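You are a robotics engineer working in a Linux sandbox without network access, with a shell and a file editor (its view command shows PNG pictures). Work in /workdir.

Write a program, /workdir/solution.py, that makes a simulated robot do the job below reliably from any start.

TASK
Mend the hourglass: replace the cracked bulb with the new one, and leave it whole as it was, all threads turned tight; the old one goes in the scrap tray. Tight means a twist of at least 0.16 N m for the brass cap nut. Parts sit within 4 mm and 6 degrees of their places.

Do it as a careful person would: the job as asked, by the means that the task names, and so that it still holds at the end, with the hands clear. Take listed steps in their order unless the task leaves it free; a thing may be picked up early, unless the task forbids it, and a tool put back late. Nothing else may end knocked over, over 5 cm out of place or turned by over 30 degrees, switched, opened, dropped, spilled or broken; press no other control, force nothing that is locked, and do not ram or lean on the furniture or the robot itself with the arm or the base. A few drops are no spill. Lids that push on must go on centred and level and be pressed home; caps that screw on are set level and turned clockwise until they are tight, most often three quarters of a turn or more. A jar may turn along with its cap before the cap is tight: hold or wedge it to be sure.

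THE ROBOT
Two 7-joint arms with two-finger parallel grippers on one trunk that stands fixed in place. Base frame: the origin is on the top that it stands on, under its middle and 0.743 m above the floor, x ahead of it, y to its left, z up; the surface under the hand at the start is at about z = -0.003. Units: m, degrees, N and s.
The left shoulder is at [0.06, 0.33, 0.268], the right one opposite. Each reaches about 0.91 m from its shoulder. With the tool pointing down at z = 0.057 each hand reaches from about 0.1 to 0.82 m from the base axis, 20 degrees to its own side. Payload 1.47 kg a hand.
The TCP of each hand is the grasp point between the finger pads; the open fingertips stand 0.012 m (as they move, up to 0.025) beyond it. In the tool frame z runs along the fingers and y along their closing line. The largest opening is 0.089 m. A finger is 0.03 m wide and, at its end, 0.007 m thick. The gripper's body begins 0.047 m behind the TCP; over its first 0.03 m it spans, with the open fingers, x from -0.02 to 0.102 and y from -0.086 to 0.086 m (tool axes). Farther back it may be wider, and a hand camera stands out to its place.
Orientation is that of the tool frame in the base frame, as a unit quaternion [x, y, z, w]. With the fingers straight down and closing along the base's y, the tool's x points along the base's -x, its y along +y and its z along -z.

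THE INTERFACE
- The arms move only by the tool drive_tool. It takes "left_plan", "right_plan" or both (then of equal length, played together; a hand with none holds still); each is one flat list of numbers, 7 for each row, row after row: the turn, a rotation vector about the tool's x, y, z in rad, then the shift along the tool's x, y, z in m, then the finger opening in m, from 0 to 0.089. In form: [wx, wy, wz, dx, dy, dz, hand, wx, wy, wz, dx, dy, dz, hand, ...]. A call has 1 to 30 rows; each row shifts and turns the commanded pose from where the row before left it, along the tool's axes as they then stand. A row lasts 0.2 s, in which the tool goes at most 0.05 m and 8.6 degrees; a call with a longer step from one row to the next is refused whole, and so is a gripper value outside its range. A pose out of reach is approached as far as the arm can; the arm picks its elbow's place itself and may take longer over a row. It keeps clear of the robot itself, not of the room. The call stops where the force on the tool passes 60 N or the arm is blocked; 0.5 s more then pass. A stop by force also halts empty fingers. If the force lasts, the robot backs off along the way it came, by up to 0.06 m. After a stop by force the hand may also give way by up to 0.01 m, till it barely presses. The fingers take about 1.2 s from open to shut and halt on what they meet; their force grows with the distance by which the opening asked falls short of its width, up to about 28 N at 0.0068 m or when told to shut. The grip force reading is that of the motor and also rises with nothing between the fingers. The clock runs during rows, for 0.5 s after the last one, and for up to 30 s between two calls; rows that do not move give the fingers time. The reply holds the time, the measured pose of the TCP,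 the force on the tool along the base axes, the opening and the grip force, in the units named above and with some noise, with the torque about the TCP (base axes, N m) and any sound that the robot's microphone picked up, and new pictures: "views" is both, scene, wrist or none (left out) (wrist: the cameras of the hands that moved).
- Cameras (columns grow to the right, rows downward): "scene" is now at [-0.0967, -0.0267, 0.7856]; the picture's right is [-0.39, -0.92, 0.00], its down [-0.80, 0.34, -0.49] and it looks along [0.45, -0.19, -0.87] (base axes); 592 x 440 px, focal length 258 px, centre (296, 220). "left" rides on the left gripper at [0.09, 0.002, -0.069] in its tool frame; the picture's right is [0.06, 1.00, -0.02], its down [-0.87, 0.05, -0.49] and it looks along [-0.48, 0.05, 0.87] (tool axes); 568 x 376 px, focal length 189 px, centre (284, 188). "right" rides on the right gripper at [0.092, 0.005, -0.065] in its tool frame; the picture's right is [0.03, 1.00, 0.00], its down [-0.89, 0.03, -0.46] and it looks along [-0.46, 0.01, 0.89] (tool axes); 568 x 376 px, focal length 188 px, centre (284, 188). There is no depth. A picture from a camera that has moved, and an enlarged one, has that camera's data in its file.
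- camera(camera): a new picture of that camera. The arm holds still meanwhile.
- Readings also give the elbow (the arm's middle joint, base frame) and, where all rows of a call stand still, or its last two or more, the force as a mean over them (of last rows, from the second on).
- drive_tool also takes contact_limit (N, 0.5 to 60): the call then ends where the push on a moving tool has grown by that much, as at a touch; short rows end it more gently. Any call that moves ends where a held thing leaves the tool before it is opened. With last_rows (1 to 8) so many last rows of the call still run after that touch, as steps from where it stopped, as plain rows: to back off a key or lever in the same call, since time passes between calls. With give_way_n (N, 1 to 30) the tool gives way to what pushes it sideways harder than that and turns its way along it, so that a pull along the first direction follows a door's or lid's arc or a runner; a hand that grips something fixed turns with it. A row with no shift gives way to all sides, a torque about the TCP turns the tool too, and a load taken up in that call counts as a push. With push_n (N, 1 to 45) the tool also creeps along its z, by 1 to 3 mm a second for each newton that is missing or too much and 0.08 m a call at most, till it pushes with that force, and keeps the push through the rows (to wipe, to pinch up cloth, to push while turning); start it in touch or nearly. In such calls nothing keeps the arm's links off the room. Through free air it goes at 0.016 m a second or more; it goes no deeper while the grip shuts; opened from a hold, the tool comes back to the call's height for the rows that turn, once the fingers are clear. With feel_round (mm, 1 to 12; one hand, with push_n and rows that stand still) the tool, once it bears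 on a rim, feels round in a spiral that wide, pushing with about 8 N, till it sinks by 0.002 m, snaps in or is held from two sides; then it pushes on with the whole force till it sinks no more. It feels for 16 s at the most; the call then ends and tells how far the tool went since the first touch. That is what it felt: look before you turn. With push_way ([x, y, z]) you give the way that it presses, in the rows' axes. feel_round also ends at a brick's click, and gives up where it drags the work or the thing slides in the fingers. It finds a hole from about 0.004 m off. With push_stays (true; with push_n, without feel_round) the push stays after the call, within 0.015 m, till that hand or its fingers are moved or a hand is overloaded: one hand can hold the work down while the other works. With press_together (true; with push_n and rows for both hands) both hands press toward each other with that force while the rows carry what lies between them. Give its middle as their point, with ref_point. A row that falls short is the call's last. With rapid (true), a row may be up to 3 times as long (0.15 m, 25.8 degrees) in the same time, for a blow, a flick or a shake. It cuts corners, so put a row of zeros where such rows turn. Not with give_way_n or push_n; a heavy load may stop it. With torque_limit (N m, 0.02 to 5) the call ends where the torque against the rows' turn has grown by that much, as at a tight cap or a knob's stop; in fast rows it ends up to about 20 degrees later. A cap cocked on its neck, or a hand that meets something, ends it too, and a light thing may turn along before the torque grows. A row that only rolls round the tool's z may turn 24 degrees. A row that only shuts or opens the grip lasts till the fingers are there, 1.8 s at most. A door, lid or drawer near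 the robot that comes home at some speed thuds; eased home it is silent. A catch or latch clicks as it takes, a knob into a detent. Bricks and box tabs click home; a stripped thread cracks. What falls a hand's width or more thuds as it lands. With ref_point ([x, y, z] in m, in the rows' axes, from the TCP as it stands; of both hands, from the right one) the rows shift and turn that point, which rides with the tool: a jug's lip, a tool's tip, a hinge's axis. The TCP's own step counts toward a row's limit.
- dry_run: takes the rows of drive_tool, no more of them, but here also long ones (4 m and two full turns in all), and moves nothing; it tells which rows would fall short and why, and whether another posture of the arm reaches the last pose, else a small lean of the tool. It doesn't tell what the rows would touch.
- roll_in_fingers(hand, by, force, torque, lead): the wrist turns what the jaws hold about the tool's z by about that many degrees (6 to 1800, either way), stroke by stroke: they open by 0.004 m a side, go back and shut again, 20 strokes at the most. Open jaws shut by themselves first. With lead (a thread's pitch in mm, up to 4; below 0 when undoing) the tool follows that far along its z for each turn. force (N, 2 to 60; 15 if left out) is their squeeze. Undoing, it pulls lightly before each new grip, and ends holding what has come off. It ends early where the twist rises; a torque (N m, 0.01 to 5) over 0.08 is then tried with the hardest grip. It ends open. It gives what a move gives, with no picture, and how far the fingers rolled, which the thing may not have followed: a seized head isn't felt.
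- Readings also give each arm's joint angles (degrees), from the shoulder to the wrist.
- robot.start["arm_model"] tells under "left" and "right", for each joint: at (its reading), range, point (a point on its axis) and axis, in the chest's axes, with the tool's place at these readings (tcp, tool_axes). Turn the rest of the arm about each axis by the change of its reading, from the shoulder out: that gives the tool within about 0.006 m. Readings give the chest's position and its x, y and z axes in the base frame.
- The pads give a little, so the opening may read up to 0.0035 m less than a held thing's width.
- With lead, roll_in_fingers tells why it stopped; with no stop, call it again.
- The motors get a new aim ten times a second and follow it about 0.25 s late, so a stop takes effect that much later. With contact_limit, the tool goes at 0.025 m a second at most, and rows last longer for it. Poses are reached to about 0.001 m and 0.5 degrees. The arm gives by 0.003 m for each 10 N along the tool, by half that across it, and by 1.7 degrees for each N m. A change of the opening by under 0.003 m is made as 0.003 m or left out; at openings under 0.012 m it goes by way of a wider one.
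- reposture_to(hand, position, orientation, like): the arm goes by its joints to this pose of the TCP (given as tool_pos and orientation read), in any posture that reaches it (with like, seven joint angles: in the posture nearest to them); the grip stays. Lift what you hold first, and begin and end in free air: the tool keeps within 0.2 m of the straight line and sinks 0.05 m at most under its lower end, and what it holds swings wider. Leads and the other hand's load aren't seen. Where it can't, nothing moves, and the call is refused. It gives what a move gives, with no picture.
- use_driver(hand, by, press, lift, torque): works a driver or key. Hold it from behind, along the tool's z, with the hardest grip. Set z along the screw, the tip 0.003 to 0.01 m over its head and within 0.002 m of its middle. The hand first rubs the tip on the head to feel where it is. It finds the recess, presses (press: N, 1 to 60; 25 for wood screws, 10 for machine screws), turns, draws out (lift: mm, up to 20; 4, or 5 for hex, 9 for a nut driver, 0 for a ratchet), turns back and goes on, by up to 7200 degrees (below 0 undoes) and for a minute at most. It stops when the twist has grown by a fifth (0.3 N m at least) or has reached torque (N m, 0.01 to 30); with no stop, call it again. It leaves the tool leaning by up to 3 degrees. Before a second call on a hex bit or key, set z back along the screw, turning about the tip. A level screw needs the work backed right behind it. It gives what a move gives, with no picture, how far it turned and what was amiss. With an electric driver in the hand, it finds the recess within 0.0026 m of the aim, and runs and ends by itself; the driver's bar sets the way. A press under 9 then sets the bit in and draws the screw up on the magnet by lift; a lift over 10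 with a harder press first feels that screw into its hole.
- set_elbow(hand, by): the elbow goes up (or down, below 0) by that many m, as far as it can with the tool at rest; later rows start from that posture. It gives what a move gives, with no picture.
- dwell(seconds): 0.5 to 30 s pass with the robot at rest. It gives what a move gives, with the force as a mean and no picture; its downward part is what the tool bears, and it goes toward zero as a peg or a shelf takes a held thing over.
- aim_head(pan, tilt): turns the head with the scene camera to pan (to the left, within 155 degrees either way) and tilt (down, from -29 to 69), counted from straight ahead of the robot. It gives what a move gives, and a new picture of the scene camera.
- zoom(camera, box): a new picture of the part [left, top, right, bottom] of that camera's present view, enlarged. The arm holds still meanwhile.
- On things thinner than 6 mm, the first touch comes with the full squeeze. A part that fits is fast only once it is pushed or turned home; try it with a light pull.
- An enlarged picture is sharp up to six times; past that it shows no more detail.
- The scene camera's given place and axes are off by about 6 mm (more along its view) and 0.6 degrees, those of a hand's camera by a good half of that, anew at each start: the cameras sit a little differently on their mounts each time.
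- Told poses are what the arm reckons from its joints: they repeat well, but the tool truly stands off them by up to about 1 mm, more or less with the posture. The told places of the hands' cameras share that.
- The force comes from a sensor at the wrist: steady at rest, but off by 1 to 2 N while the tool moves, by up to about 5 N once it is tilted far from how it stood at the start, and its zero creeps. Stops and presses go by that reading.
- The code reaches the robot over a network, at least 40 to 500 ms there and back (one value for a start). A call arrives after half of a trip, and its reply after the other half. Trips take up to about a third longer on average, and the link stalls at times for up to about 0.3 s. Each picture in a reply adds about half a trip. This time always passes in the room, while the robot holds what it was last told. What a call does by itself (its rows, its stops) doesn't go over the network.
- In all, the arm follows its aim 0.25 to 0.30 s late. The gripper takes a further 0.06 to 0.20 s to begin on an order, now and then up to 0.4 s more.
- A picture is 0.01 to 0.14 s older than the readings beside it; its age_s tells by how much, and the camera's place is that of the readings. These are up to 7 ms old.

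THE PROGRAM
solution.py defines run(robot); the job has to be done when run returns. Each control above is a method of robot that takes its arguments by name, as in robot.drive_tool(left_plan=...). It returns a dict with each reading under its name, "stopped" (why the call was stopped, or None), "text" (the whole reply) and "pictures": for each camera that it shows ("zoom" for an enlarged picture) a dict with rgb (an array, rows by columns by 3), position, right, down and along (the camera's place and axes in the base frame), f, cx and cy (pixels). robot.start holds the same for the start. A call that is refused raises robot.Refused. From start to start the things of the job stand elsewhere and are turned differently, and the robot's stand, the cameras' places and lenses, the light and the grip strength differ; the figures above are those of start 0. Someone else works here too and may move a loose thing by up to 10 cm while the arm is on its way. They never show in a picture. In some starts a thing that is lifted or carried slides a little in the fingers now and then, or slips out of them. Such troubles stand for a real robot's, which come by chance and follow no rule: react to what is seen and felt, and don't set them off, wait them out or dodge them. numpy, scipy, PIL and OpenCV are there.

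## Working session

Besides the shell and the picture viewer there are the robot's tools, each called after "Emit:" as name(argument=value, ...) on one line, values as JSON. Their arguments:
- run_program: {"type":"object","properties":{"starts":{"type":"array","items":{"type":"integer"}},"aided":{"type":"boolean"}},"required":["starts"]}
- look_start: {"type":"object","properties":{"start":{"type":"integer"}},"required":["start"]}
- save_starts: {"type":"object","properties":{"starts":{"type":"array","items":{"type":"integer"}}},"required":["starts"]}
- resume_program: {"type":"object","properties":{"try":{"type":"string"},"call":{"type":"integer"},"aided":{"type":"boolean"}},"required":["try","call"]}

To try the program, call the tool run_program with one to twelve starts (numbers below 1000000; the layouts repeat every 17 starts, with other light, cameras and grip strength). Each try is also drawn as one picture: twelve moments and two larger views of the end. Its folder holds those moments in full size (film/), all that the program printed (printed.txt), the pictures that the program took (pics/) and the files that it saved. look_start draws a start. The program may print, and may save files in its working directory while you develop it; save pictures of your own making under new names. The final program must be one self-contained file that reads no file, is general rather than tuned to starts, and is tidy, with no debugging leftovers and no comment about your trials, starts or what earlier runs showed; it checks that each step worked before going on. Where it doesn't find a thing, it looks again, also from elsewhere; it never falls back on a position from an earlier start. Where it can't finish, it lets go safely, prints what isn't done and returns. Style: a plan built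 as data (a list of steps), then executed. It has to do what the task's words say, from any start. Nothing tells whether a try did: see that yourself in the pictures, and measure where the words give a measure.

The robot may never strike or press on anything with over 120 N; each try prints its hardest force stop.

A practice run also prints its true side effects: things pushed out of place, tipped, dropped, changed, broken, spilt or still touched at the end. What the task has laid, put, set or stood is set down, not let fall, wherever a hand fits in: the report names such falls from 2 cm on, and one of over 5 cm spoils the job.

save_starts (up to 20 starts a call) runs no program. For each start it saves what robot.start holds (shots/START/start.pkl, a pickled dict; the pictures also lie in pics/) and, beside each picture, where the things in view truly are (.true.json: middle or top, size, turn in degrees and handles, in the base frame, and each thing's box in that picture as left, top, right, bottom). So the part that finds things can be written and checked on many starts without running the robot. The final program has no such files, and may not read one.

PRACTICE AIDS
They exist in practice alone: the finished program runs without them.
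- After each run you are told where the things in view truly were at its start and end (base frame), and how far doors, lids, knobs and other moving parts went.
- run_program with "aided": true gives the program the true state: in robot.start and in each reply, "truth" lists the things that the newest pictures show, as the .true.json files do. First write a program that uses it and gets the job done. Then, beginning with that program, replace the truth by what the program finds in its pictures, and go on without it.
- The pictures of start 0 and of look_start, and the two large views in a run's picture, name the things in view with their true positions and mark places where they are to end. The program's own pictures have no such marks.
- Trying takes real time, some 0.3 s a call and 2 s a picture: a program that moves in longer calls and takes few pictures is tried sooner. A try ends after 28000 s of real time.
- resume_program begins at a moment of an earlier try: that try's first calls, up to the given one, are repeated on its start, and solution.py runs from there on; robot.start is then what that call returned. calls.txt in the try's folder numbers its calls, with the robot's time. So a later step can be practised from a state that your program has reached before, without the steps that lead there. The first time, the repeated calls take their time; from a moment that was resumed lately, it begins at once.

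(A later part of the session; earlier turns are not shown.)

```bash
cd /workdir && ls -la . dev && cat dev/p1_geometry.py dev/p2_shapes.py
```

```text
.:
total 104
drwxr-xr-x  8 agent agent 4096 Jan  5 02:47 .
drwxr-xr-x 22 root  root  4096 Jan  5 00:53 ..
-rw-r--r--  1 agent agent 1173 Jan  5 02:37 cal.pkl
-rw-r--r--  1 agent agent  905 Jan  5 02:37 cal.py
drwxr-xr-x  2 agent agent 4096 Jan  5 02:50 dev
-rw-r--r--  1 agent agent  692 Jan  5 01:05 lay.py
-rw-r--r--  1 agent agent  664 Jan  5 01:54 lg.py
-rw-r--r--  1 agent agent  697 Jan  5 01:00 mont.py
drwxr-xr-x  2 agent agent 4096 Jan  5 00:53 pics
drwxr-xr-x 36 agent agent 4096 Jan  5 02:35 runs
-rw-r--r--  1 agent agent  155 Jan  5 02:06 sh.sh
drwxr-xr-x 39 agent agent 4096 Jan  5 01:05 shots
-rw-r--r--  1 agent agent 7737 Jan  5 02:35 solution.py
drwxr-xr-x  3 agent agent 4096 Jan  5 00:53 start0
-rw-r--r--  1 agent agent  479 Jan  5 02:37 sv.py
-rw-r--r--  1 agent agent 1476 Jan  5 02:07 t1.py
-rw-r--r--  1 agent agent  539 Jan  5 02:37 t2.py
-rw-r--r--  1 agent agent 1456 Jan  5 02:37 t3.py
-rw-r--r--  1 agent agent 2500 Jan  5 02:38 t4.py
-rw-r--r--  1 agent agent 1446 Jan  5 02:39 t5.py
-rw-r--r--  1 agent agent 1930 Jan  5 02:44 t6.py
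-rw-r--r--  1 agent agent  490 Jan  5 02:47 t7.py
drwxr-xr-x  2 agent agent 4096 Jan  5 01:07 v
-rw-r--r--  1 agent agent 1910 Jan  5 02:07 vis.py

dev:
total 84
drwxr-xr-x 2 agent agent  4096 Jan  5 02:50 .
drwxr-xr-x 8 agent agent  4096 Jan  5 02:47 ..
-rw-r--r-- 1 agent agent  4985 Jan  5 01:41 arm1.py
-rw-r--r-- 1 agent agent  3187 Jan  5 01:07 base0.py
-rw-r--r-- 1 agent agent  9351 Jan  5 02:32 explore9.py
-rw-r--r-- 1 agent agent  2742 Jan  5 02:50 p1_geometry.py
-rw-r--r-- 1 agent agent  4462 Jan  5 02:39 p2_shapes.py
-rw-r--r-- 1 agent agent 10341 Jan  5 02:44 p3_vision.py
-rw-r--r-- 1 agent agent  4595 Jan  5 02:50 p4_things.py
-rw-r--r-- 1 agent agent 13589 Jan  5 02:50 p5_arm.py
-rw-r--r-- 1 agent agent  1638 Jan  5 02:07 shp.py
"""Mend the hourglass: take it apart, swap the cracked bulb for the new one and rebuild it.

One arm does the work and finds each part with its hand camera by fitting the part's outline;
the other arm holds the stand down while the nuts are tightened. Lengths are in metres and angles
in degrees. The plan is the list PLAN at the end of the file.
"""
from dataclasses import dataclass
from functools import cached_property
from itertools import product

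import cv2
import numpy as np
from scipy.spatial.transform import Rotation

MM = 0.001
UP = np.array([0.0, 0.0, 1.0])


class Trouble(Exception):
    """A step did not work out."""


# ---------------------------------------------------------------- geometry

def wrap(angle, period=360.0):
    return (angle + period / 2) % period - period / 2


def heading(vector):
    return np.degrees(np.arctan2(vector[..., 1], vector[..., 0]))


def toward(angle):
    """Level unit vector(s) with the given heading(s)."""
    a = np.radians(angle)
    return np.stack([np.cos(a), np.sin(a), np.zeros_like(a)], -1)


def apart(a, b):
    """Distance as seen from above."""
    return np.linalg.norm(np.asarray(a)[..., :2] - np.asarray(b)[..., :2], axis=-1)


def at_height(point, z):
    return np.array([point[0], point[1], z])


def turned(rotvec):
    return Rotation.from_rotvec(np.radians(rotvec)).as_matrix()


def turn_of(matrix):
    return np.degrees(Rotation.from_matrix(matrix).as_rotvec())


def downward(yaw):
    """Tool axes with the fingers down and the camera's side toward the heading yaw."""
    return turned(yaw * UP) @ np.diag([1.0, -1.0, -1.0])


def grid(low, high, step, z):
    xs, ys = (np.arange(low[i], high[i] + step / 2, step) for i in (0, 1))
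    return np.stack(np.meshgrid(xs, ys, [z], indexing='ij'), -1).reshape(-1, 3)


@dataclass
class Pose:
    """Where a thing is: the middle of its foot, its axes and its size against the nominal one."""
    origin: np.ndarray
    axes: np.ndarray
    scale: float = 1.0

    @property
    def yaw(self):
        return heading(self.axes[:, 0])

    @property
    def tilt(self):
        return float(np.degrees(np.arccos(np.clip(self.axes[2, 2], -1, 1))))

    def point(self, local):
        return self.origin + self.scale * np.asarray(local) @ self.axes.T

    def shifted(self, local):
        return Pose(self.point(local), self.axes, self.scale)

    def carrying(self, local):
        return Pose(self.point(local.origin), self.axes @ local.axes, local.scale)

    def seen_from(self, frame):
        return Pose((self.origin - frame.origin) @ frame.axes, frame.axes.T @ self.axes, self.scale)

    def upright(self, height):
        return Pose(at_height(self.origin, height), turned(self.yaw * UP), self.scale)


# ---------------------------------------------------------------- shapes
# An outline is an array of edge bits. A bit is seen as an edge where one of its two faces is
# turned to the camera and the other away; a crease is also seen where both are turned to it.

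POINT, TANGENT, FACE_A, FACE_B, CREASE = slice(0, 3), slice(3, 6), slice(6, 9), slice(9, 12), 12


def lathe(profile, count, creases=(), sides=()):
    """Outline of a round thing from its (radius, height) profile in mm, foot first.

    Each inner corner of the profile makes a ring of bits. Each number in sides is a place along
    the profile (1.5 is halfway from corner 1 to corner 2) that gets bits for the flanks.
    """
    profile = np.array(profile, float) * MM
    angles = np.arange(count) * 360 / count
    out, around = toward(angles), toward(angles + 90)
    slants = np.diff(profile, axis=0)
    slants /= np.linalg.norm(slants, axis=1, keepdims=True)

    def facing(i, shift=0.0):
        return slants[i, 1] * toward(angles + shift) - slants[i, 0] * UP

    bits = [np.column_stack([r * out + z * UP, around, facing(i - 1), facing(i),
                             np.full(count, i in creases)])
            for i, (r, z) in enumerate(profile[1:-1], 1)]
    for side in sides:
        i = int(side)
        r, z = profile[i] + side % 1 * (profile[i + 1] - profile[i])
        bits.append(np.column_stack([r * out + z * UP, slants[i, 0] * out + slants[i, 1] * UP,
                                     facing(i, -180 / count), facing(i, 180 / count), np.zeros(count)]))
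    return np.vstack(bits)


def wires(corners, count):
    """Outline of the straight edges through the corners (mm), seen from any side."""
    corners = np.array(corners, float) * MM
    shares = np.linspace(0.1, 0.9, count)
    return np.array([[*(a + share * (b - a)), *(b - a) / np.linalg.norm(b - a), *UP, *-UP, 1]
                     for a, b in zip(corners, corners[1:]) for share in shares])


def oblong(length, width, height, count):
    signs = [(1, 1), (-1, 1), (-1, -1), (1, -1), (1, 1)]
    return wires([(x * length / 2, y * width / 2, height) for x, y in signs], count)


def copies(outline, places):
    return np.vstack([outline + np.pad(place, (0, 10)) for place in np.atleast_2d(places)])


POSTS = 0.052 * toward(np.array([0.0, 120.0, 240.0]))
STAND_RADIUS = 0.068
BASE_TOP, SOCKET_FLOOR, PLATE_SEAT, STUD_TOP = 0.027, 0.021, 0.159, 0.1775
PLATE_HEIGHT, KNOB_TOP, COLLAR_SEAT = 0.012, 0.032, 0.1265

NUT = lathe([(0, 0), (9.8, 0), (9.8, 10.3), (6, 14.5), (3, 16), (0, 16.5)], 40, creases=[2], sides=[1.3, 1.7])
COLLAR = lathe([(9, 0), (18, 0), (18, 11), (8.7, 11), (8.7, 0)], 40, creases=[2, 3])
PLUG = lathe([(0, 126.5), (8, 126.5), (8, 132.5), (6.8, 134.3), (0, 134.3)], 30, creases=[3])
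GLASS = lathe([(0, 0), (15, 0), (23.6, 9), (26.2, 19), (25.5, 31), (20, 45), (4, 65), (20, 86), (25.5, 100),
               (26.2, 111), (23.6, 119.6), (15, 126.5)], 30, sides=[2.5, 3.5, 8.5])
SAND = lathe([(24.4, 20), (24.4, 33), (0, 33)], 30, creases=[1])
RIM = lathe([(0, 0), (68, 0), (68, 10), (66.3, 12), (0, 12)], 72, creases=[2, 3])
KNOB = lathe([(8, 18), (12, 22), (12, 29), (9.5, 32), (0, 32)], 24)
HOLES = copies(lathe([(9, 12), (4.9, 12), (3.6, 11), (3.6, 0)], 20, creases=[1, 2]), POSTS)
BASE = lathe([(0, 0), (68, 0), (68, 25), (66, 27)], 60, creases=[2])
SOCKET = lathe([(30, 26.5), (17.5, 26.5), (17.5, 21)], 30, creases=[1])
STUDS = copies(lathe([(3, 171), (3, 175.5), (1.85, 177.4), (0, 177.4)], 16, creases=[2], sides=[0.5]), POSTS)
LEDGES = copies(lathe([(4, 155), (6.9, 157), (6.9, 159), (0, 159)], 24, creases=[2]), POSTS)
PILLARS = copies(lathe([(5.3, 40), (5.3, 140)], 16, sides=[0.1, 0.2, 0.3, 0.7, 0.8, 0.9]), POSTS)


def fingertip(opening):
    """How far the fingertips stand beyond the TCP."""
    return float(np.interp(opening, [0.03, 0.04, 0.055, 0.07, 0.089], [0.0246, 0.024, 0.022, 0.0187, 0.0123]))


def finger_blocks(opening):
    """Corners of boxes, in the tool's frame, that enclose the fingers."""
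    tip, inner = fingertip(opening), opening / 2
    spans = [((-0.017, 0.017), (inner - 0.001, inner + 0.009), (tip - 0.04, tip + 0.001)),
             ((-0.012, 0.012), (inner + 0.002, inner + 0.017), (tip - 0.05, tip - 0.008)),
             ((-0.017, 0.017), (inner + 0.000, inner + 0.032), (tip - 0.085, tip - 0.042))]
    return [np.array([(x, side * y, z) for x in xs for y in ys for z in zs])
            for xs, ys, zs in spans for side in (-1, 1)]
```

```bash
cd /workdir && cat dev/p3_vision.py dev/p4_things.py
```

```text
# ---------------------------------------------------------------- vision

class View:
    """A picture with its camera. A hand camera's view also knows its tool and mounting error."""

    def __init__(self, picture, tool=None, opening=0.0, mount_error=np.zeros(6)):
        self.rgb = np.asarray(picture['rgb'])
        self.tone = np.log(self.rgb.astype(np.float32) + 25)
        self.focal = picture['f']
        self.centre = np.array([picture['cx'], picture['cy']]) - 0.5
        self.told_origin = np.array(picture['position'], float)
        told = np.column_stack([picture['right'], picture['down'], picture['along']])
        self.told_axes = turned(turn_of(told))
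        self.tool = tool
        self.correct(mount_error)
        self.clear = np.zeros(self.rgb.shape[:2], np.uint8)
        self.clear[2:-2, 2:-2] = 1
        if tool is not None:
            for block in finger_blocks(opening):
                self.hide(tool.point(block))
        self.tensors = {}

    def correct(self, error):
        """Apply a mounting error: a shift along the tool's axes, a turn about the camera's."""
        self.error = np.array(error)
        self.origin = self.told_origin + (self.tool.axes @ self.error[:3] if self.tool else 0)
        self.axes = self.told_axes @ turned(self.error[3:])

    def hide(self, corners):
        """Leave out what lies behind the convex body with these corners."""
        pixels = np.clip(self.project(corners), -20000, 20000).astype(np.int32)
        cv2.fillConvexPoly(self.clear, cv2.convexHull(pixels), 0)

    def project(self, points):
        local = (points - self.origin) @ self.axes
        return self.centre + self.focal * local[..., :2] / np.maximum(local[..., 2:], 1e-4)

    def pixel_size(self, point):
        return max((point - self.origin) @ self.axes[:, 2], 0.02) / self.focal

    def read(self, image, pixels):
        """Values of an image at the pixels, and which of the pixels are in clear view."""
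        rows = np.clip(pixels[..., 1] + 0.5, 0, image.shape[0] - 1).astype(np.intp)
        columns = np.clip(pixels[..., 0] + 0.5, 0, image.shape[1] - 1).astype(np.intp)
        return image[rows, columns], self.clear[rows, columns] > 0

    @cached_property
    def tint(self):
        """How much cooler, rosier and lighter than the table's wood each pixel is."""
        red, green, blue = np.log(cv2.medianBlur(self.rgb, 5) + 4.0).transpose(2, 0, 1)
        tint = np.dstack([blue - red, (red + blue) / 2 - green, (red + green + blue) / 3])
        wood, clear = self.read(tint, self.project(grid((0.15, -0.3), (0.42, 0.5), 0.01, 0.0)))
        return tint - np.median(wood[clear] if clear.any() else wood, axis=0)

    def shows(self, colour, points):
        """Which of the points have a tint within these bounds, and which are in clear view."""
        tint, clear = self.read(self.tint, self.project(points))
        return ((tint > colour[0]) & (tint < colour[1])).all(-1) & clear, clear

    def tensor(self, blur):
        """Products (xx, xy, yy) of the colour gradient, in units of the picture's grain."""
        blur = float(np.clip(round(blur * 2) / 2, 1.0, 5.0))
        if blur not in self.tensors:
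            smooth = cv2.GaussianBlur(self.tone, (0, 0), blur)
            gx, gy = (cv2.Scharr(smooth, -1, 1 - i, i) * (blur / 32) for i in (0, 1))
            products = np.dstack([(gx * gx).sum(2), (gx * gy).sum(2), (gy * gy).sum(2)])
            grain = np.percentile(products[..., 0] + products[..., 2], 35)
            self.tensors[blur] = products / (6 * grain + 0.02 ** 2)
        return self.tensors[blur]


def edge_power(tensor, normals):
    """Squared gradient across an edge with these normals, and how like that edge it is (0 to 1)."""
    nx, ny = normals[..., 0], normals[..., 1]
    across = np.maximum(tensor[..., 0] * nx * nx + 2 * tensor[..., 1] * nx * ny
                        + tensor[..., 2] * ny * ny, 0)
    along = np.maximum(tensor[..., 0] + tensor[..., 2] - across, 0)
    return across, across / (across + 10 * along + 1)


def trace(view, outline, pose, shifts=0.0):
    """Pixels and picture normals of an outline's bits, and which of them make an edge there."""
    points = pose.point(outline[:, POINT]) + shifts
    sight = view.origin - points
    first, second = (np.einsum('...ij,ij->...i', sight, outline[:, face] @ pose.axes.T) > 0
                     for face in (FACE_A, FACE_B))
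    pixels = view.project(points)
    along = view.project(points + 1e-4 * outline[:, TANGENT] @ pose.axes.T) - pixels
    along /= np.linalg.norm(along, axis=-1, keepdims=True) + 1e-12
    shown = (first != second) | (first & (outline[:, CREASE] > 0))
    return pixels, along[..., ::-1] * [1, -1], shown


def edge_scores(views, outline, pose, origins, step):
    """For each origin, the share of the outline that the views show as edges."""
    found, seen, wanted = np.zeros((3, len(origins)))
    for view in views:
        tensor = view.tensor(0.5 * step / view.pixel_size(origins.mean(0) + outline[:, 2].mean() * UP))
        for part in np.array_split(np.arange(len(origins)), len(origins) * len(outline) // 200000 + 1):
            pixels, normals, shown = trace(view, outline, pose, (origins[part] - pose.origin)[:, None])
            values, clear = view.read(tensor, pixels)
            found[part] += (edge_power(values, normals)[1] * (shown & clear)).sum(1)
            seen[part] += (shown & clear).sum(1)
            wanted[part] += shown.sum(1)
    return found / np.maximum(seen, 0.5 * wanted + 1e-9)


def colour_shares(views, colour, points):
    """For each row of points, the share of them that the views show in that colour."""
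    matching, clear = np.sum([view.shows(colour, points) for view in views], axis=(0, -1))
    return matching / np.maximum(clear, 0.5 * len(views) * points.shape[-2])


def around(point, reach, step):
    return grid(point[:2] - reach, point[:2] + reach, step, point[2])


def search(views, outline, pose, origins, step, turns=(0.0,), sizes=(1.0,), colours=()):
    """The pose, at one of the origins, in which an outline matches best, and how well.

    Colours are pairs of a colour and the points of the thing that should show it.
    """
    best, best_score = pose, 0.0
    for turn, size in product(turns, sizes):
        trial = Pose(pose.origin, turned(turn * UP) @ pose.axes, size * pose.scale)
        shares = np.ones(len(origins))
        for colour, points in colours:
            shares *= colour_shares(views, colour, trial.point(points) + (origins - pose.origin)[:, None])
        if not shares.any():
            continue
        likely = np.flatnonzero(shares > 0.3 * shares.max())
        scores = shares[likely] * edge_scores(views, outline, trial, origins[likely], step)
        if scores.max() > best_score:
            best, best_score = Pose(origins[likely[scores.argmax()]], trial.axes, trial.scale), scores.max()
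    return best, best_score


def nearest_edges(view, outline, pose, spread):
    """The shown bits of an outline, each with the picture's edge near it, its normal and a weight."""
    pixels, normals, shown = trace(view, outline, pose)
    shown &= view.read(view.clear, pixels)[1]
    pixels, normals = pixels[shown], normals[shown]
    if not shown.any():
        return outline[shown, POINT], pixels, normals, np.zeros(0)
    offsets = np.arange(-np.ceil(2.5 * spread) - 1, np.ceil(2.5 * spread) + 1.5)
    lines = (pixels[:, None] + offsets[:, None] * normals[:, None]).astype(np.float32)
    tensor = cv2.remap(view.tensor(max(1.0, spread / 4)), lines[..., 0], lines[..., 1], cv2.INTER_LINEAR)
    across, likeness = edge_power(tensor, normals[:, None])
    before, here, after = np.sqrt([across[:, :-2], across[:, 1:-1], across[:, 2:]])
    likeness = likeness[:, 1:-1] * ((here > before) & (here >= after))
    merit = likeness * here ** 0.3 * np.exp(-0.5 * (offsets[1:-1] / spread) ** 2)
    pick = np.arange(len(pixels)), merit.argmax(1)
    bend = np.minimum(before[pick] - 2 * here[pick] + after[pick], -1e-6)
    offset = offsets[1:-1][pick[1]] + np.clip(0.5 * (before[pick] - after[pick]) / bend, -0.5, 0.5)
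    return outline[shown, POINT], pixels + offset[:, None] * normals, normals, likeness[pick]


def fit(views, outline, pose, xy=3 * MM, z=0.0, tilt=0.0, yaw=0.0, scale=0.0, mount=(0.0,) * 6,
        spread=1.2 * MM):
    """Pull an outline onto the edges in the views. Each keyword says how uncertain that is.

    Gives the pose and the share of the outline that lies on edges. With a mount uncertainty the
    views' common mounting error is fitted too.
    """
    freedom = np.array([xy, xy, z, tilt, tilt, yaw, scale, *mount])
    free = np.flatnonzero(freedom)
    first_error = views[0].error

    def posed(steps):
        change = np.zeros(len(freedom))
        change[free] = steps * freedom[free]
        if any(mount):
            for view in views:
                view.correct(first_error + change[7:])
        return Pose(pose.origin + change[:3], turned(change[3:6]) @ pose.axes, pose.scale + change[6])

    def misses(steps):
        trial = posed(steps)
        return np.concatenate([((view.project(trial.point(bits)) - edges) * normals).sum(1) / width
                               for view, width, (bits, edges, normals, _) in zip(views, widths, matches)])

    sizes = np.array([view.pixel_size(pose.point(outline[:, POINT].mean(0))) for view in views])
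    steps = np.zeros(len(free))
    for tolerance in np.geomspace(spread, 0.35 * MM, 8):
        widths = np.maximum(tolerance / sizes, 1.0)
        matches = [nearest_edges(view, outline, posed(steps), w) for view, w in zip(views, widths)]
        quality = np.concatenate([match[3] for match in matches])
        miss = misses(steps)
        slopes = np.column_stack([(misses(steps + 0.01 * e) - miss) / 0.01 for e in np.eye(len(free))])
        for _ in range(4):
            weights = quality / (1 + miss ** 2) ** 2
            move = -np.linalg.solve(slopes.T * weights @ slopes + np.eye(len(free)),
                                    slopes.T @ (weights * miss) + steps)
            steps, miss = steps + move, miss + slopes @ move
    result = posed(steps)
    wanted = sum(trace(view, outline, result)[2].sum() for view in views)
    return result, float((quality * (np.abs(miss) < 1.5)).sum() / max(len(miss), 0.5 * wanted, 1))


# ---------------------------------------------------------------- things
# The room that a thing takes up is a set of upright cylinders: x, y, radius, bottom, top.
# A colour is a pair of bounds on the tint (see View.tint).

WOOD = (-0.15, -0.06, -0.9), (0.16, 0.06, 0.6)
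WHITE = (0.2, -0.1, 0.1), (1.0, 0.35, 1.5)
STEEL = (0.4, -0.1, -0.8), (1.3, 0.35, 0.35)
GREEN = (0.25, -0.5, -1.6), (1.5, 0.1, 0.0)
TEAL = (0.7, -0.7, -1.3), (2.0, 0.0, 0.0)
PINK = (0.08, 0.04, -0.3), (0.8, 0.5, 0.7)
CORK = (-0.8, -0.25, -0.4), (-0.1, 0.25, 0.4)

MAST = np.array([(0.0, 0.0, 0.03, 0.0, 1.0), (0.0, 0.0, 0.06, -0.02, 0.05)])


def placed(bulk, origins, yaws):
    """A set of cylinders, stood at each of the origins with that heading."""
    yaws = np.asarray(yaws, float)[..., None]
    centres = np.asarray(origins)[..., None, :] + bulk[:, :1] * toward(yaws) + bulk[:, 1:2] * toward(yaws + 90)
    return np.concatenate([centres[..., :2], bulk[:, 2:] + centres[..., 2:] * [0, 1, 1]], -1)


def drum(radius, top, bottom=0.0, at=(0.0, 0.0)):
    return np.array([(at[0], at[1], radius, bottom, top)])


def ball(point, radius):
    return drum(radius, point[2] + radius, point[2] - radius, point)


def gap(bodies, obstacles):
    """For each set of cylinders, the smallest gap to the obstacles."""
    a, b = bodies[..., None, :], obstacles
    level = apart(a, b) - a[..., 2] - b[:, 2]
    return np.maximum(level, np.maximum(a[..., 3] - b[:, 4], b[:, 3] - a[..., 4])).min((-1, -2))


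def ring(radius, height, count=8):
    return radius * toward(np.arange(count) * 360 / count) + height * UP


@dataclass(eq=False)
class Thing:
    name: str
    outline: np.ndarray
    bulk: np.ndarray
    turns: tuple = (0,)                # headings to try when looking for it
    colours: tuple = ()                # pairs of a colour and the points that show it
    width: float = 0.0                 # what the fingers close on
    grip: float = 0.0                  # height of the fingertips over its foot when they hold it
    seat: np.ndarray = None            # its place in the stand
    mounted: bool = False
    pose: Pose = None

    @property
    def body(self):
        return placed(self.bulk * self.pose.scale, self.pose.origin, self.pose.yaw)

    @property
    def top(self):
        return self.pose.point(self.bulk[:, 4].max() * UP)


def make_leaflet():
    face = [(0, -205, 259), (-94, -205, 0), (-94, 205, 0), (0, 205, 259), (0, -205, 259)]
    paper = np.array([(0.094 * (up - 1), y, 0.259 * up)
                      for up in (0.05, 0.35, 0.65, 0.9) for y in np.linspace(-0.19, 0.19, 6)])
    bulk = [drum(0.028, top, at=(x, y)) for y in np.linspace(-0.19, 0.19, 11)
            for x, top in ((-0.072, 0.12), (-0.035, 0.21), (0.0, 0.265), (0.06, 0.16))]
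    return Thing('leaflet', wires(face, 14), np.vstack(bulk), range(-32, 33, 4), [(WHITE, paper)])


def make_plant():
    pot = lathe([(0, 0), (40, 0), (48, 90), (0, 90)], 24, creases=[2], sides=[1.3, 1.7])
    return Thing('plant', pot, drum(0.125, 0.3), colours=[(TEAL, np.vstack([ring(0.025, 0.02), ring(0.03, 0.06)]))])


def make_tray():
    return Thing('scrap tray', oblong(178, 114, 32, 8), np.vstack([drum(0.078, 0.035, at=(x, 0)) for x in (-0.04, 0.04)]),
                 range(0, 180, 8), [(STEEL, grid((-0.06, -0.03), (0.06, 0.03), 0.06, 0.025))])


def make_cork_rest():
    return Thing('cork rest', oblong(80, 80, 16, 6), drum(0.055, 0.018), range(0, 90, 10),
                 [(CORK, ring(0.03, 0.016)), (WOOD, ring(0.075, 0.0))])


def make_stand():
    return Thing('stand', np.vstack([BASE, copies(RIM, PLATE_SEAT * UP)]), drum(STAND_RADIUS, STUD_TOP),
                 colours=[(GREEN, ring(0.055, 0.02, 12)), (WOOD, ring(0.1, 0.0))])


def make_bulb(name, mounted):
    colours = () if mounted else [(PINK, ring(0.014, 0.02, 6)), (WOOD, ring(0.06, 0.0))]
    return Thing(name, np.vstack([GLASS, PLUG, SAND]), drum(0.027, 0.135), colours=colours,
                 width=0.052, grip=0.097, seat=SOCKET_FLOOR * UP, mounted=mounted)


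def make_collar():
    return Thing('cork collar', COLLAR, drum(0.018, 0.011), width=0.036, grip=0.0025,
                 seat=(SOCKET_FLOOR + COLLAR_SEAT) * UP, mounted=True)


def make_plate():
    return Thing('top plate', np.vstack([RIM, KNOB, HOLES]), drum(STAND_RADIUS, KNOB_TOP), range(-60, 60, 3),
                 width=0.024, grip=PLATE_HEIGHT + 0.003, seat=PLATE_SEAT * UP, mounted=True)


def make_nut(post):
    return Thing('cap nut', NUT, drum(0.01, 0.0165), width=0.0196, grip=0.002,
                 seat=post + (PLATE_SEAT + PLATE_HEIGHT) * UP, mounted=True)
```

```bash
cd /workdir && cat dev/p5_arm.py
```

```text
# ---------------------------------------------------------------- arms
# A hand that points down is placed by its TCP and its twist: the heading of its camera's side,
# counted from the line that runs from the shoulder through the TCP.

ROW_SHIFT, ROW_TURN, ROW_ROLL, ROWS_IN_A_CALL = 0.04, 8.0, 23.9, 30
TWISTS = np.arange(-160.0, 161.0, 8.0)
CLEARANCE = 0.015
CEILING = 0.43
LOOKOUT = np.array([0.0, -31.0, 0.0, 113.0, 0.0, 98.0, 0.0])


class Link:
    """The robot, with its latest readings."""

    def __init__(self, robot):
        self.robot = robot
        self.readings = dict(robot.start)

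    def call(self, control, **arguments):
        plain = {name: np.asarray(value).tolist() for name, value in arguments.items()}
        try:
            reply = getattr(self.robot, control)(**plain)
        except self.robot.Refused as refusal:
            raise Trouble(f'the robot refused {control} ({refusal})') from refusal
        self.readings.update(reply)
        return reply

    def scene_view(self):
        return View(self.call('aim_head', pan=0, tilt=62)['pictures']['scene'])


class Chain:
    """The joints and links of an arm."""

    def __init__(self, model, chest):
        self.rest = np.array(model['at'])
        self.low, self.high = np.transpose(model['range']) + [[8], [-8]]
        self.pivots = np.array(model['point']) + chest
        self.spindles = np.array(model['axis']) / np.linalg.norm(model['axis'], axis=1, keepdims=True)
        self.tool = Pose(np.array(model['tcp']) + chest, turned(turn_of(np.transpose(model['tool_axes']))))

    def forward(self, joints):
        """The tool's pose, and a point on each joint's axis and its direction."""
        link, pivots, spindles = Pose(np.zeros(3), np.eye(3)), [], []
        turns = turned(self.spindles * (joints - self.rest)[:, None])
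        for pivot, spindle, turn in zip(self.pivots, self.spindles, turns):
            pivots.append(link.point(pivot))
            spindles.append(link.axes @ spindle)
            link = link.carrying(Pose(pivot - turn @ pivot, turn))
        return link.carrying(self.tool), np.array(pivots), np.array(spindles)

    def solve(self, goal, joints):
        """Joint angles near the given ones that bring the tool to a pose, or None."""
        for _ in range(60):
            tool, pivots, spindles = self.forward(joints)
            miss = np.concatenate([goal.origin - tool.origin, 0.2 * np.radians(turn_of(goal.axes @ tool.axes.T))])
            if np.linalg.norm(miss) < MM:
                return joints
            slopes = np.hstack([np.cross(spindles, tool.origin - pivots), 0.2 * spindles])
            move = np.degrees(slopes @ np.linalg.solve(slopes.T @ slopes + 1e-3 * np.eye(6), miss))
            joints = np.clip(joints + move * min(1, 20 / np.abs(move).max()), self.low, self.high)
        return None

    def body(self, joints):
        """The room that the arm takes up, from its foot to its fingers."""
        tool, (_, shoulder, upper, elbow, wrist, _, flange), spindles = self.forward(joints)
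        bulge = shoulder + 0.06 * spindles[1]
        hand = [((0, 0, 0), 0.022), ((0, 0, -0.06), 0.04), ((0.08, 0, -0.08), 0.035), ((0, 0, -0.13), 0.05)]
        return np.vstack([drum(0.068, shoulder[2] + 0.05, -0.02, shoulder), drum(0.1, 0.02, -0.02, shoulder),
                          *(ball(point, 0.055) for point in np.linspace(bulge, upper, 4)), ball(elbow, 0.09),
                          *(ball(point, 0.07) for point in np.linspace(elbow, wrist, 5)[1:]), ball(flange, 0.05),
                          *(ball(tool.point(point), radius) for point, radius in hand)])


class Arm:
    def __init__(self, link, side):
        self.link, self.side = link, side
        self.chain = Chain(link.readings['arm_model'][side], link.readings['chest position'])
        self.shoulder = self.chain.pivots[1]
        self.opening = 0.088
        self.mount_error = np.zeros(6)
        self.first_view = View(link.readings['pictures'][side], self.tool, self.opening)
        self.load = None               # the thing in the fingers
        self.held = None               # its pose in the tool's frame

    # ---- where it is

    def reading(self, name):
        return np.array(self.link.readings[f'{self.side}_{name}'], float)

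    @property
    def position(self):
        return self.reading('tool_pos')

    @property
    def tool(self):
        return Pose(self.position, Rotation.from_quat(self.reading('orientation')).as_matrix())

    @property
    def twist(self):
        return self.twist_for(self.position, self.tool.yaw)

    @property
    def body(self):
        return self.chain.body(self.reading('joint angles'))

    def azimuth(self, point):
        return heading(point - self.shoulder)

    def twist_for(self, point, yaw):
        return wrap(yaw - self.azimuth(point))

    def pose_for(self, point, twist):
        return Pose(point, downward(self.azimuth(point) + twist))

    def reach(self, height):
        """How far from the shoulder the TCP gets at this height, pointing down."""
        return 0.076 + np.sqrt(0.63 ** 2 - (height + 0.247 - self.shoulder[2]) ** 2)

    def hand_bulk(self):
        """The room that the hand and its load take up when it points down, counted from the TCP."""
        half = (self.load.width if self.load else self.opening) / 2
        pairs = [(half + 0.003, 0.016, 0.02, -0.025), (half + 0.014, 0.022, 0.05, 0.012), (0.035, 0.032, 0.11, 0.047)]
        bulk = [drum(radius, top, bottom, (0, side * y)) for y, radius, top, bottom in pairs for side in (-1, 1)]
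        bulk += [drum(0.046, 0.3, 0.06), drum(0.036, 0.115, 0.047, (0.078, 0))]
        if self.load:
            bulk.append(placed(self.load.bulk * self.held.scale, -self.held.origin[2] * UP, 0))
        return np.vstack(bulk)

    def room(self, points, twists, obstacles):
        """The gap between the hand and the obstacles at these places and twists."""
        return gap(placed(self.hand_bulk(), points, self.azimuth(points) + twists), obstacles)

    # ---- seeing

    def view(self, points=None, margin=0.0):
        """A picture from the hand's camera, enlarged around the points if there are any."""
        if points is None:
            picture = self.link.call('camera', camera=self.side)['pictures'][self.side]
        else:
            camera = self.first_view
            camera.correct(self.mount_error)
            points = camera.tool.point((points - self.position) @ self.tool.axes)
            size = np.array(camera.clear.shape[::-1])
            pixels = np.clip(camera.project(points), 0, size)
            span = np.ptp(pixels, axis=0) + 2.4 * margin / camera.pixel_size(points.mean(0))
            half = size / 2 * np.clip((span / size).max(), 1 / 6, 1)
            middle = np.clip((pixels.min(0) + pixels.max(0)) / 2, half, size - half)
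            box = np.round([*middle - half, *middle + half]).astype(int)
            picture = self.link.call('zoom', camera=self.side, box=box)['pictures']['zoom']
        return View(picture, self.tool, float(self.reading('width')), self.mount_error)

    # ---- moving

    def row(self, turn=(0, 0, 0), shift=(0, 0, 0)):
        return np.round([*np.radians(turn), *shift, self.opening], 7)

    def rows_through(self, poses):
        steps = [pose.seen_from(before) for before, pose in zip([self.tool, *poses], poses)]
        return [self.row(turn_of(step.axes), step.origin) for step in steps]

    def play(self, rows, **options):
        """Run the rows; gives why the robot stopped short, or None."""
        for first in range(0, len(rows), ROWS_IN_A_CALL):
            plan = {f'{self.side}_plan': np.ravel(rows[first:first + ROWS_IN_A_CALL])}
            stopped = self.link.call('drive_tool', **plan, **options)['stopped']
            self.track_load()
            if stopped:
                return stopped
        return None

    def move(self, poses):
        stopped = self.play(self.rows_through(poses))
        if stopped or np.linalg.norm(self.position - poses[-1].origin) > 8 * MM:
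            raise Trouble(f'the {self.side} arm fell short ({stopped or "out of reach"})')

    def line(self, goal, step=ROW_SHIFT):
        """Poses on the straight way to a pose that is turned nearly as the tool is."""
        count = int(np.linalg.norm(goal.origin - self.position) / step) + 1
        return [Pose(point, goal.axes) for point in np.linspace(self.position, goal.origin, count + 1)[1:]]

    def settle(self, goal):
        """Take out what is left between the tool and a pose close by."""
        for _ in range(2):
            miss = goal.seen_from(self.tool)
            if np.linalg.norm(miss.origin) > 0.3 * MM or np.linalg.norm(turn_of(miss.axes)) > 0.4:
                self.move(self.line(goal))

    def creep(self, height, limit, step):
        """Go straight up or down to a height, or till something is met; tells whether it was."""
        for _ in range(4):
            start = self.position
            rows = self.rows_through(self.line(Pose(at_height(start, height), self.tool.axes), step))
            if not self.play(rows, contact_limit=limit):
                return False
            if abs(self.position[2] - start[2]) < 1.5 * MM:
                break
        return True

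    def roll(self, by, rise=0.0, rate=ROW_ROLL):
        """Rows that raise the twist by an angle while the tool rises."""
        count = max(int(np.ceil(abs(by) / rate)), 1)
        return [self.row((0, 0, -by / count), (0, 0, -rise / count))] * count

    def course(self, stops):
        """Places and twists, one for each row, that swing about the shoulder through the stops."""
        polar = [(self.azimuth(point), min(apart(point, self.shoulder), self.reach(point[2])), point[2], twist)
                 for point, twist in stops]
        steps = []
        for start, end in zip(np.array(polar), np.array(polar[1:])):
            swing, out, rise, twist = end - start
            length = np.linalg.norm([np.radians(swing) * max(start[1], end[1]), out, rise])
            count = int(max(length / ROW_SHIFT, abs(swing) / ROW_TURN)) + 1
            rest = swing + twist - np.clip(swing + twist, -ROW_TURN * count, ROW_TURN * count)
            arrived = end - [0, 0, 0, rest]
            steps += [*np.linspace(start, arrived, count + 1)[1:],
                      *np.linspace(arrived, end, int(np.ceil(abs(rest) / ROW_ROLL)) + 1)[1:]]
        azimuths, radii, heights, twists = np.transpose(steps)
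        return at_height(self.shoulder, 0) + radii[:, None] * toward(azimuths) + heights[:, None] * UP, twists

    def travel(self, goal, twist, obstacles):
        """Rise as far as needed to clear the obstacles, go across and come down to the goal."""
        start, first = self.position, self.twist
        ends = np.array([at_height(start, CEILING), at_height(goal, CEILING)])
        needed = min(CLEARANCE, self.room(ends, np.array([first, twist]), obstacles).min() - MM)
        lowest = max(min(start[2], CEILING), goal[2])
        for height in np.arange(lowest, max(lowest, CEILING) + 0.01, 0.012):
            a, b = at_height(start, height), at_height(goal, height)
            detours = [[(via, first), (via, twist)] for via in (a, b, (a + b) / 2, (a + b) / 2 + [0.1, 0, 0])]
            for detour in [[], *detours]:
                across = [(a, first), *detour, (b, twist)]
                if self.room(*self.course(across), obstacles).min() >= needed:
                    way = self.course([(start, first), *across, (goal, twist)])
                    return self.move([self.pose_for(*step) for step in zip(*way)])
        raise Trouble('there is no clear way for the hand')

    def reposture(self, joints):
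        tool = self.chain.forward(joints)[0]
        stopped = self.link.call('reposture_to', hand=self.side, position=tool.origin, like=joints,
                                 orientation=Rotation.from_matrix(tool.axes).as_quat())['stopped']
        if stopped:
            raise Trouble(f'the {self.side} arm fell short ({stopped})')

    def room_on_way(self, joints, obstacles):
        """The gap between the arm and the obstacles on its way to these joint angles."""
        way = np.linspace(self.reading('joint angles'), joints, 9)[1:]
        return gap(np.array([self.chain.body(step)[3:] for step in way]), obstacles).min()

    def can_follow(self, poses):
        reply = self.link.call('dry_run', **{f'{self.side}_plan': np.ravel(self.rows_through(poses))})
        return 'fall short' not in reply['text']

    # ---- holding

    def fingers(self, opening):
        """Rows that bring the fingers to an opening."""
        self.opening = opening
        return [self.row()] * 2

    def pinches(self, thing):
        return abs(self.reading('width') - thing.width * thing.pose.scale) < 2.5 * MM + 0.04 * thing.width

    def close_on(self, thing):
        self.play(self.fingers(0.0))
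        if not self.pinches(thing):
            raise Trouble(f'the fingers missed the {thing.name}')

    def carry(self, thing):
        self.load, self.held, thing.mounted = thing, thing.pose.seen_from(self.tool), False

    def track_load(self):
        thing = self.load
        if thing:
            thing.pose = self.tool.carrying(self.held)
            if self.reading('width') < 0.6 * thing.width:
                self.load = None
                raise Trouble(f'the {thing.name} slipped out of the fingers')

    def let_go(self):
        self.load = None
        if self.opening == 0.0:
            self.play(self.fingers(min(float(self.reading('width')) + 0.013, 0.088)))
```

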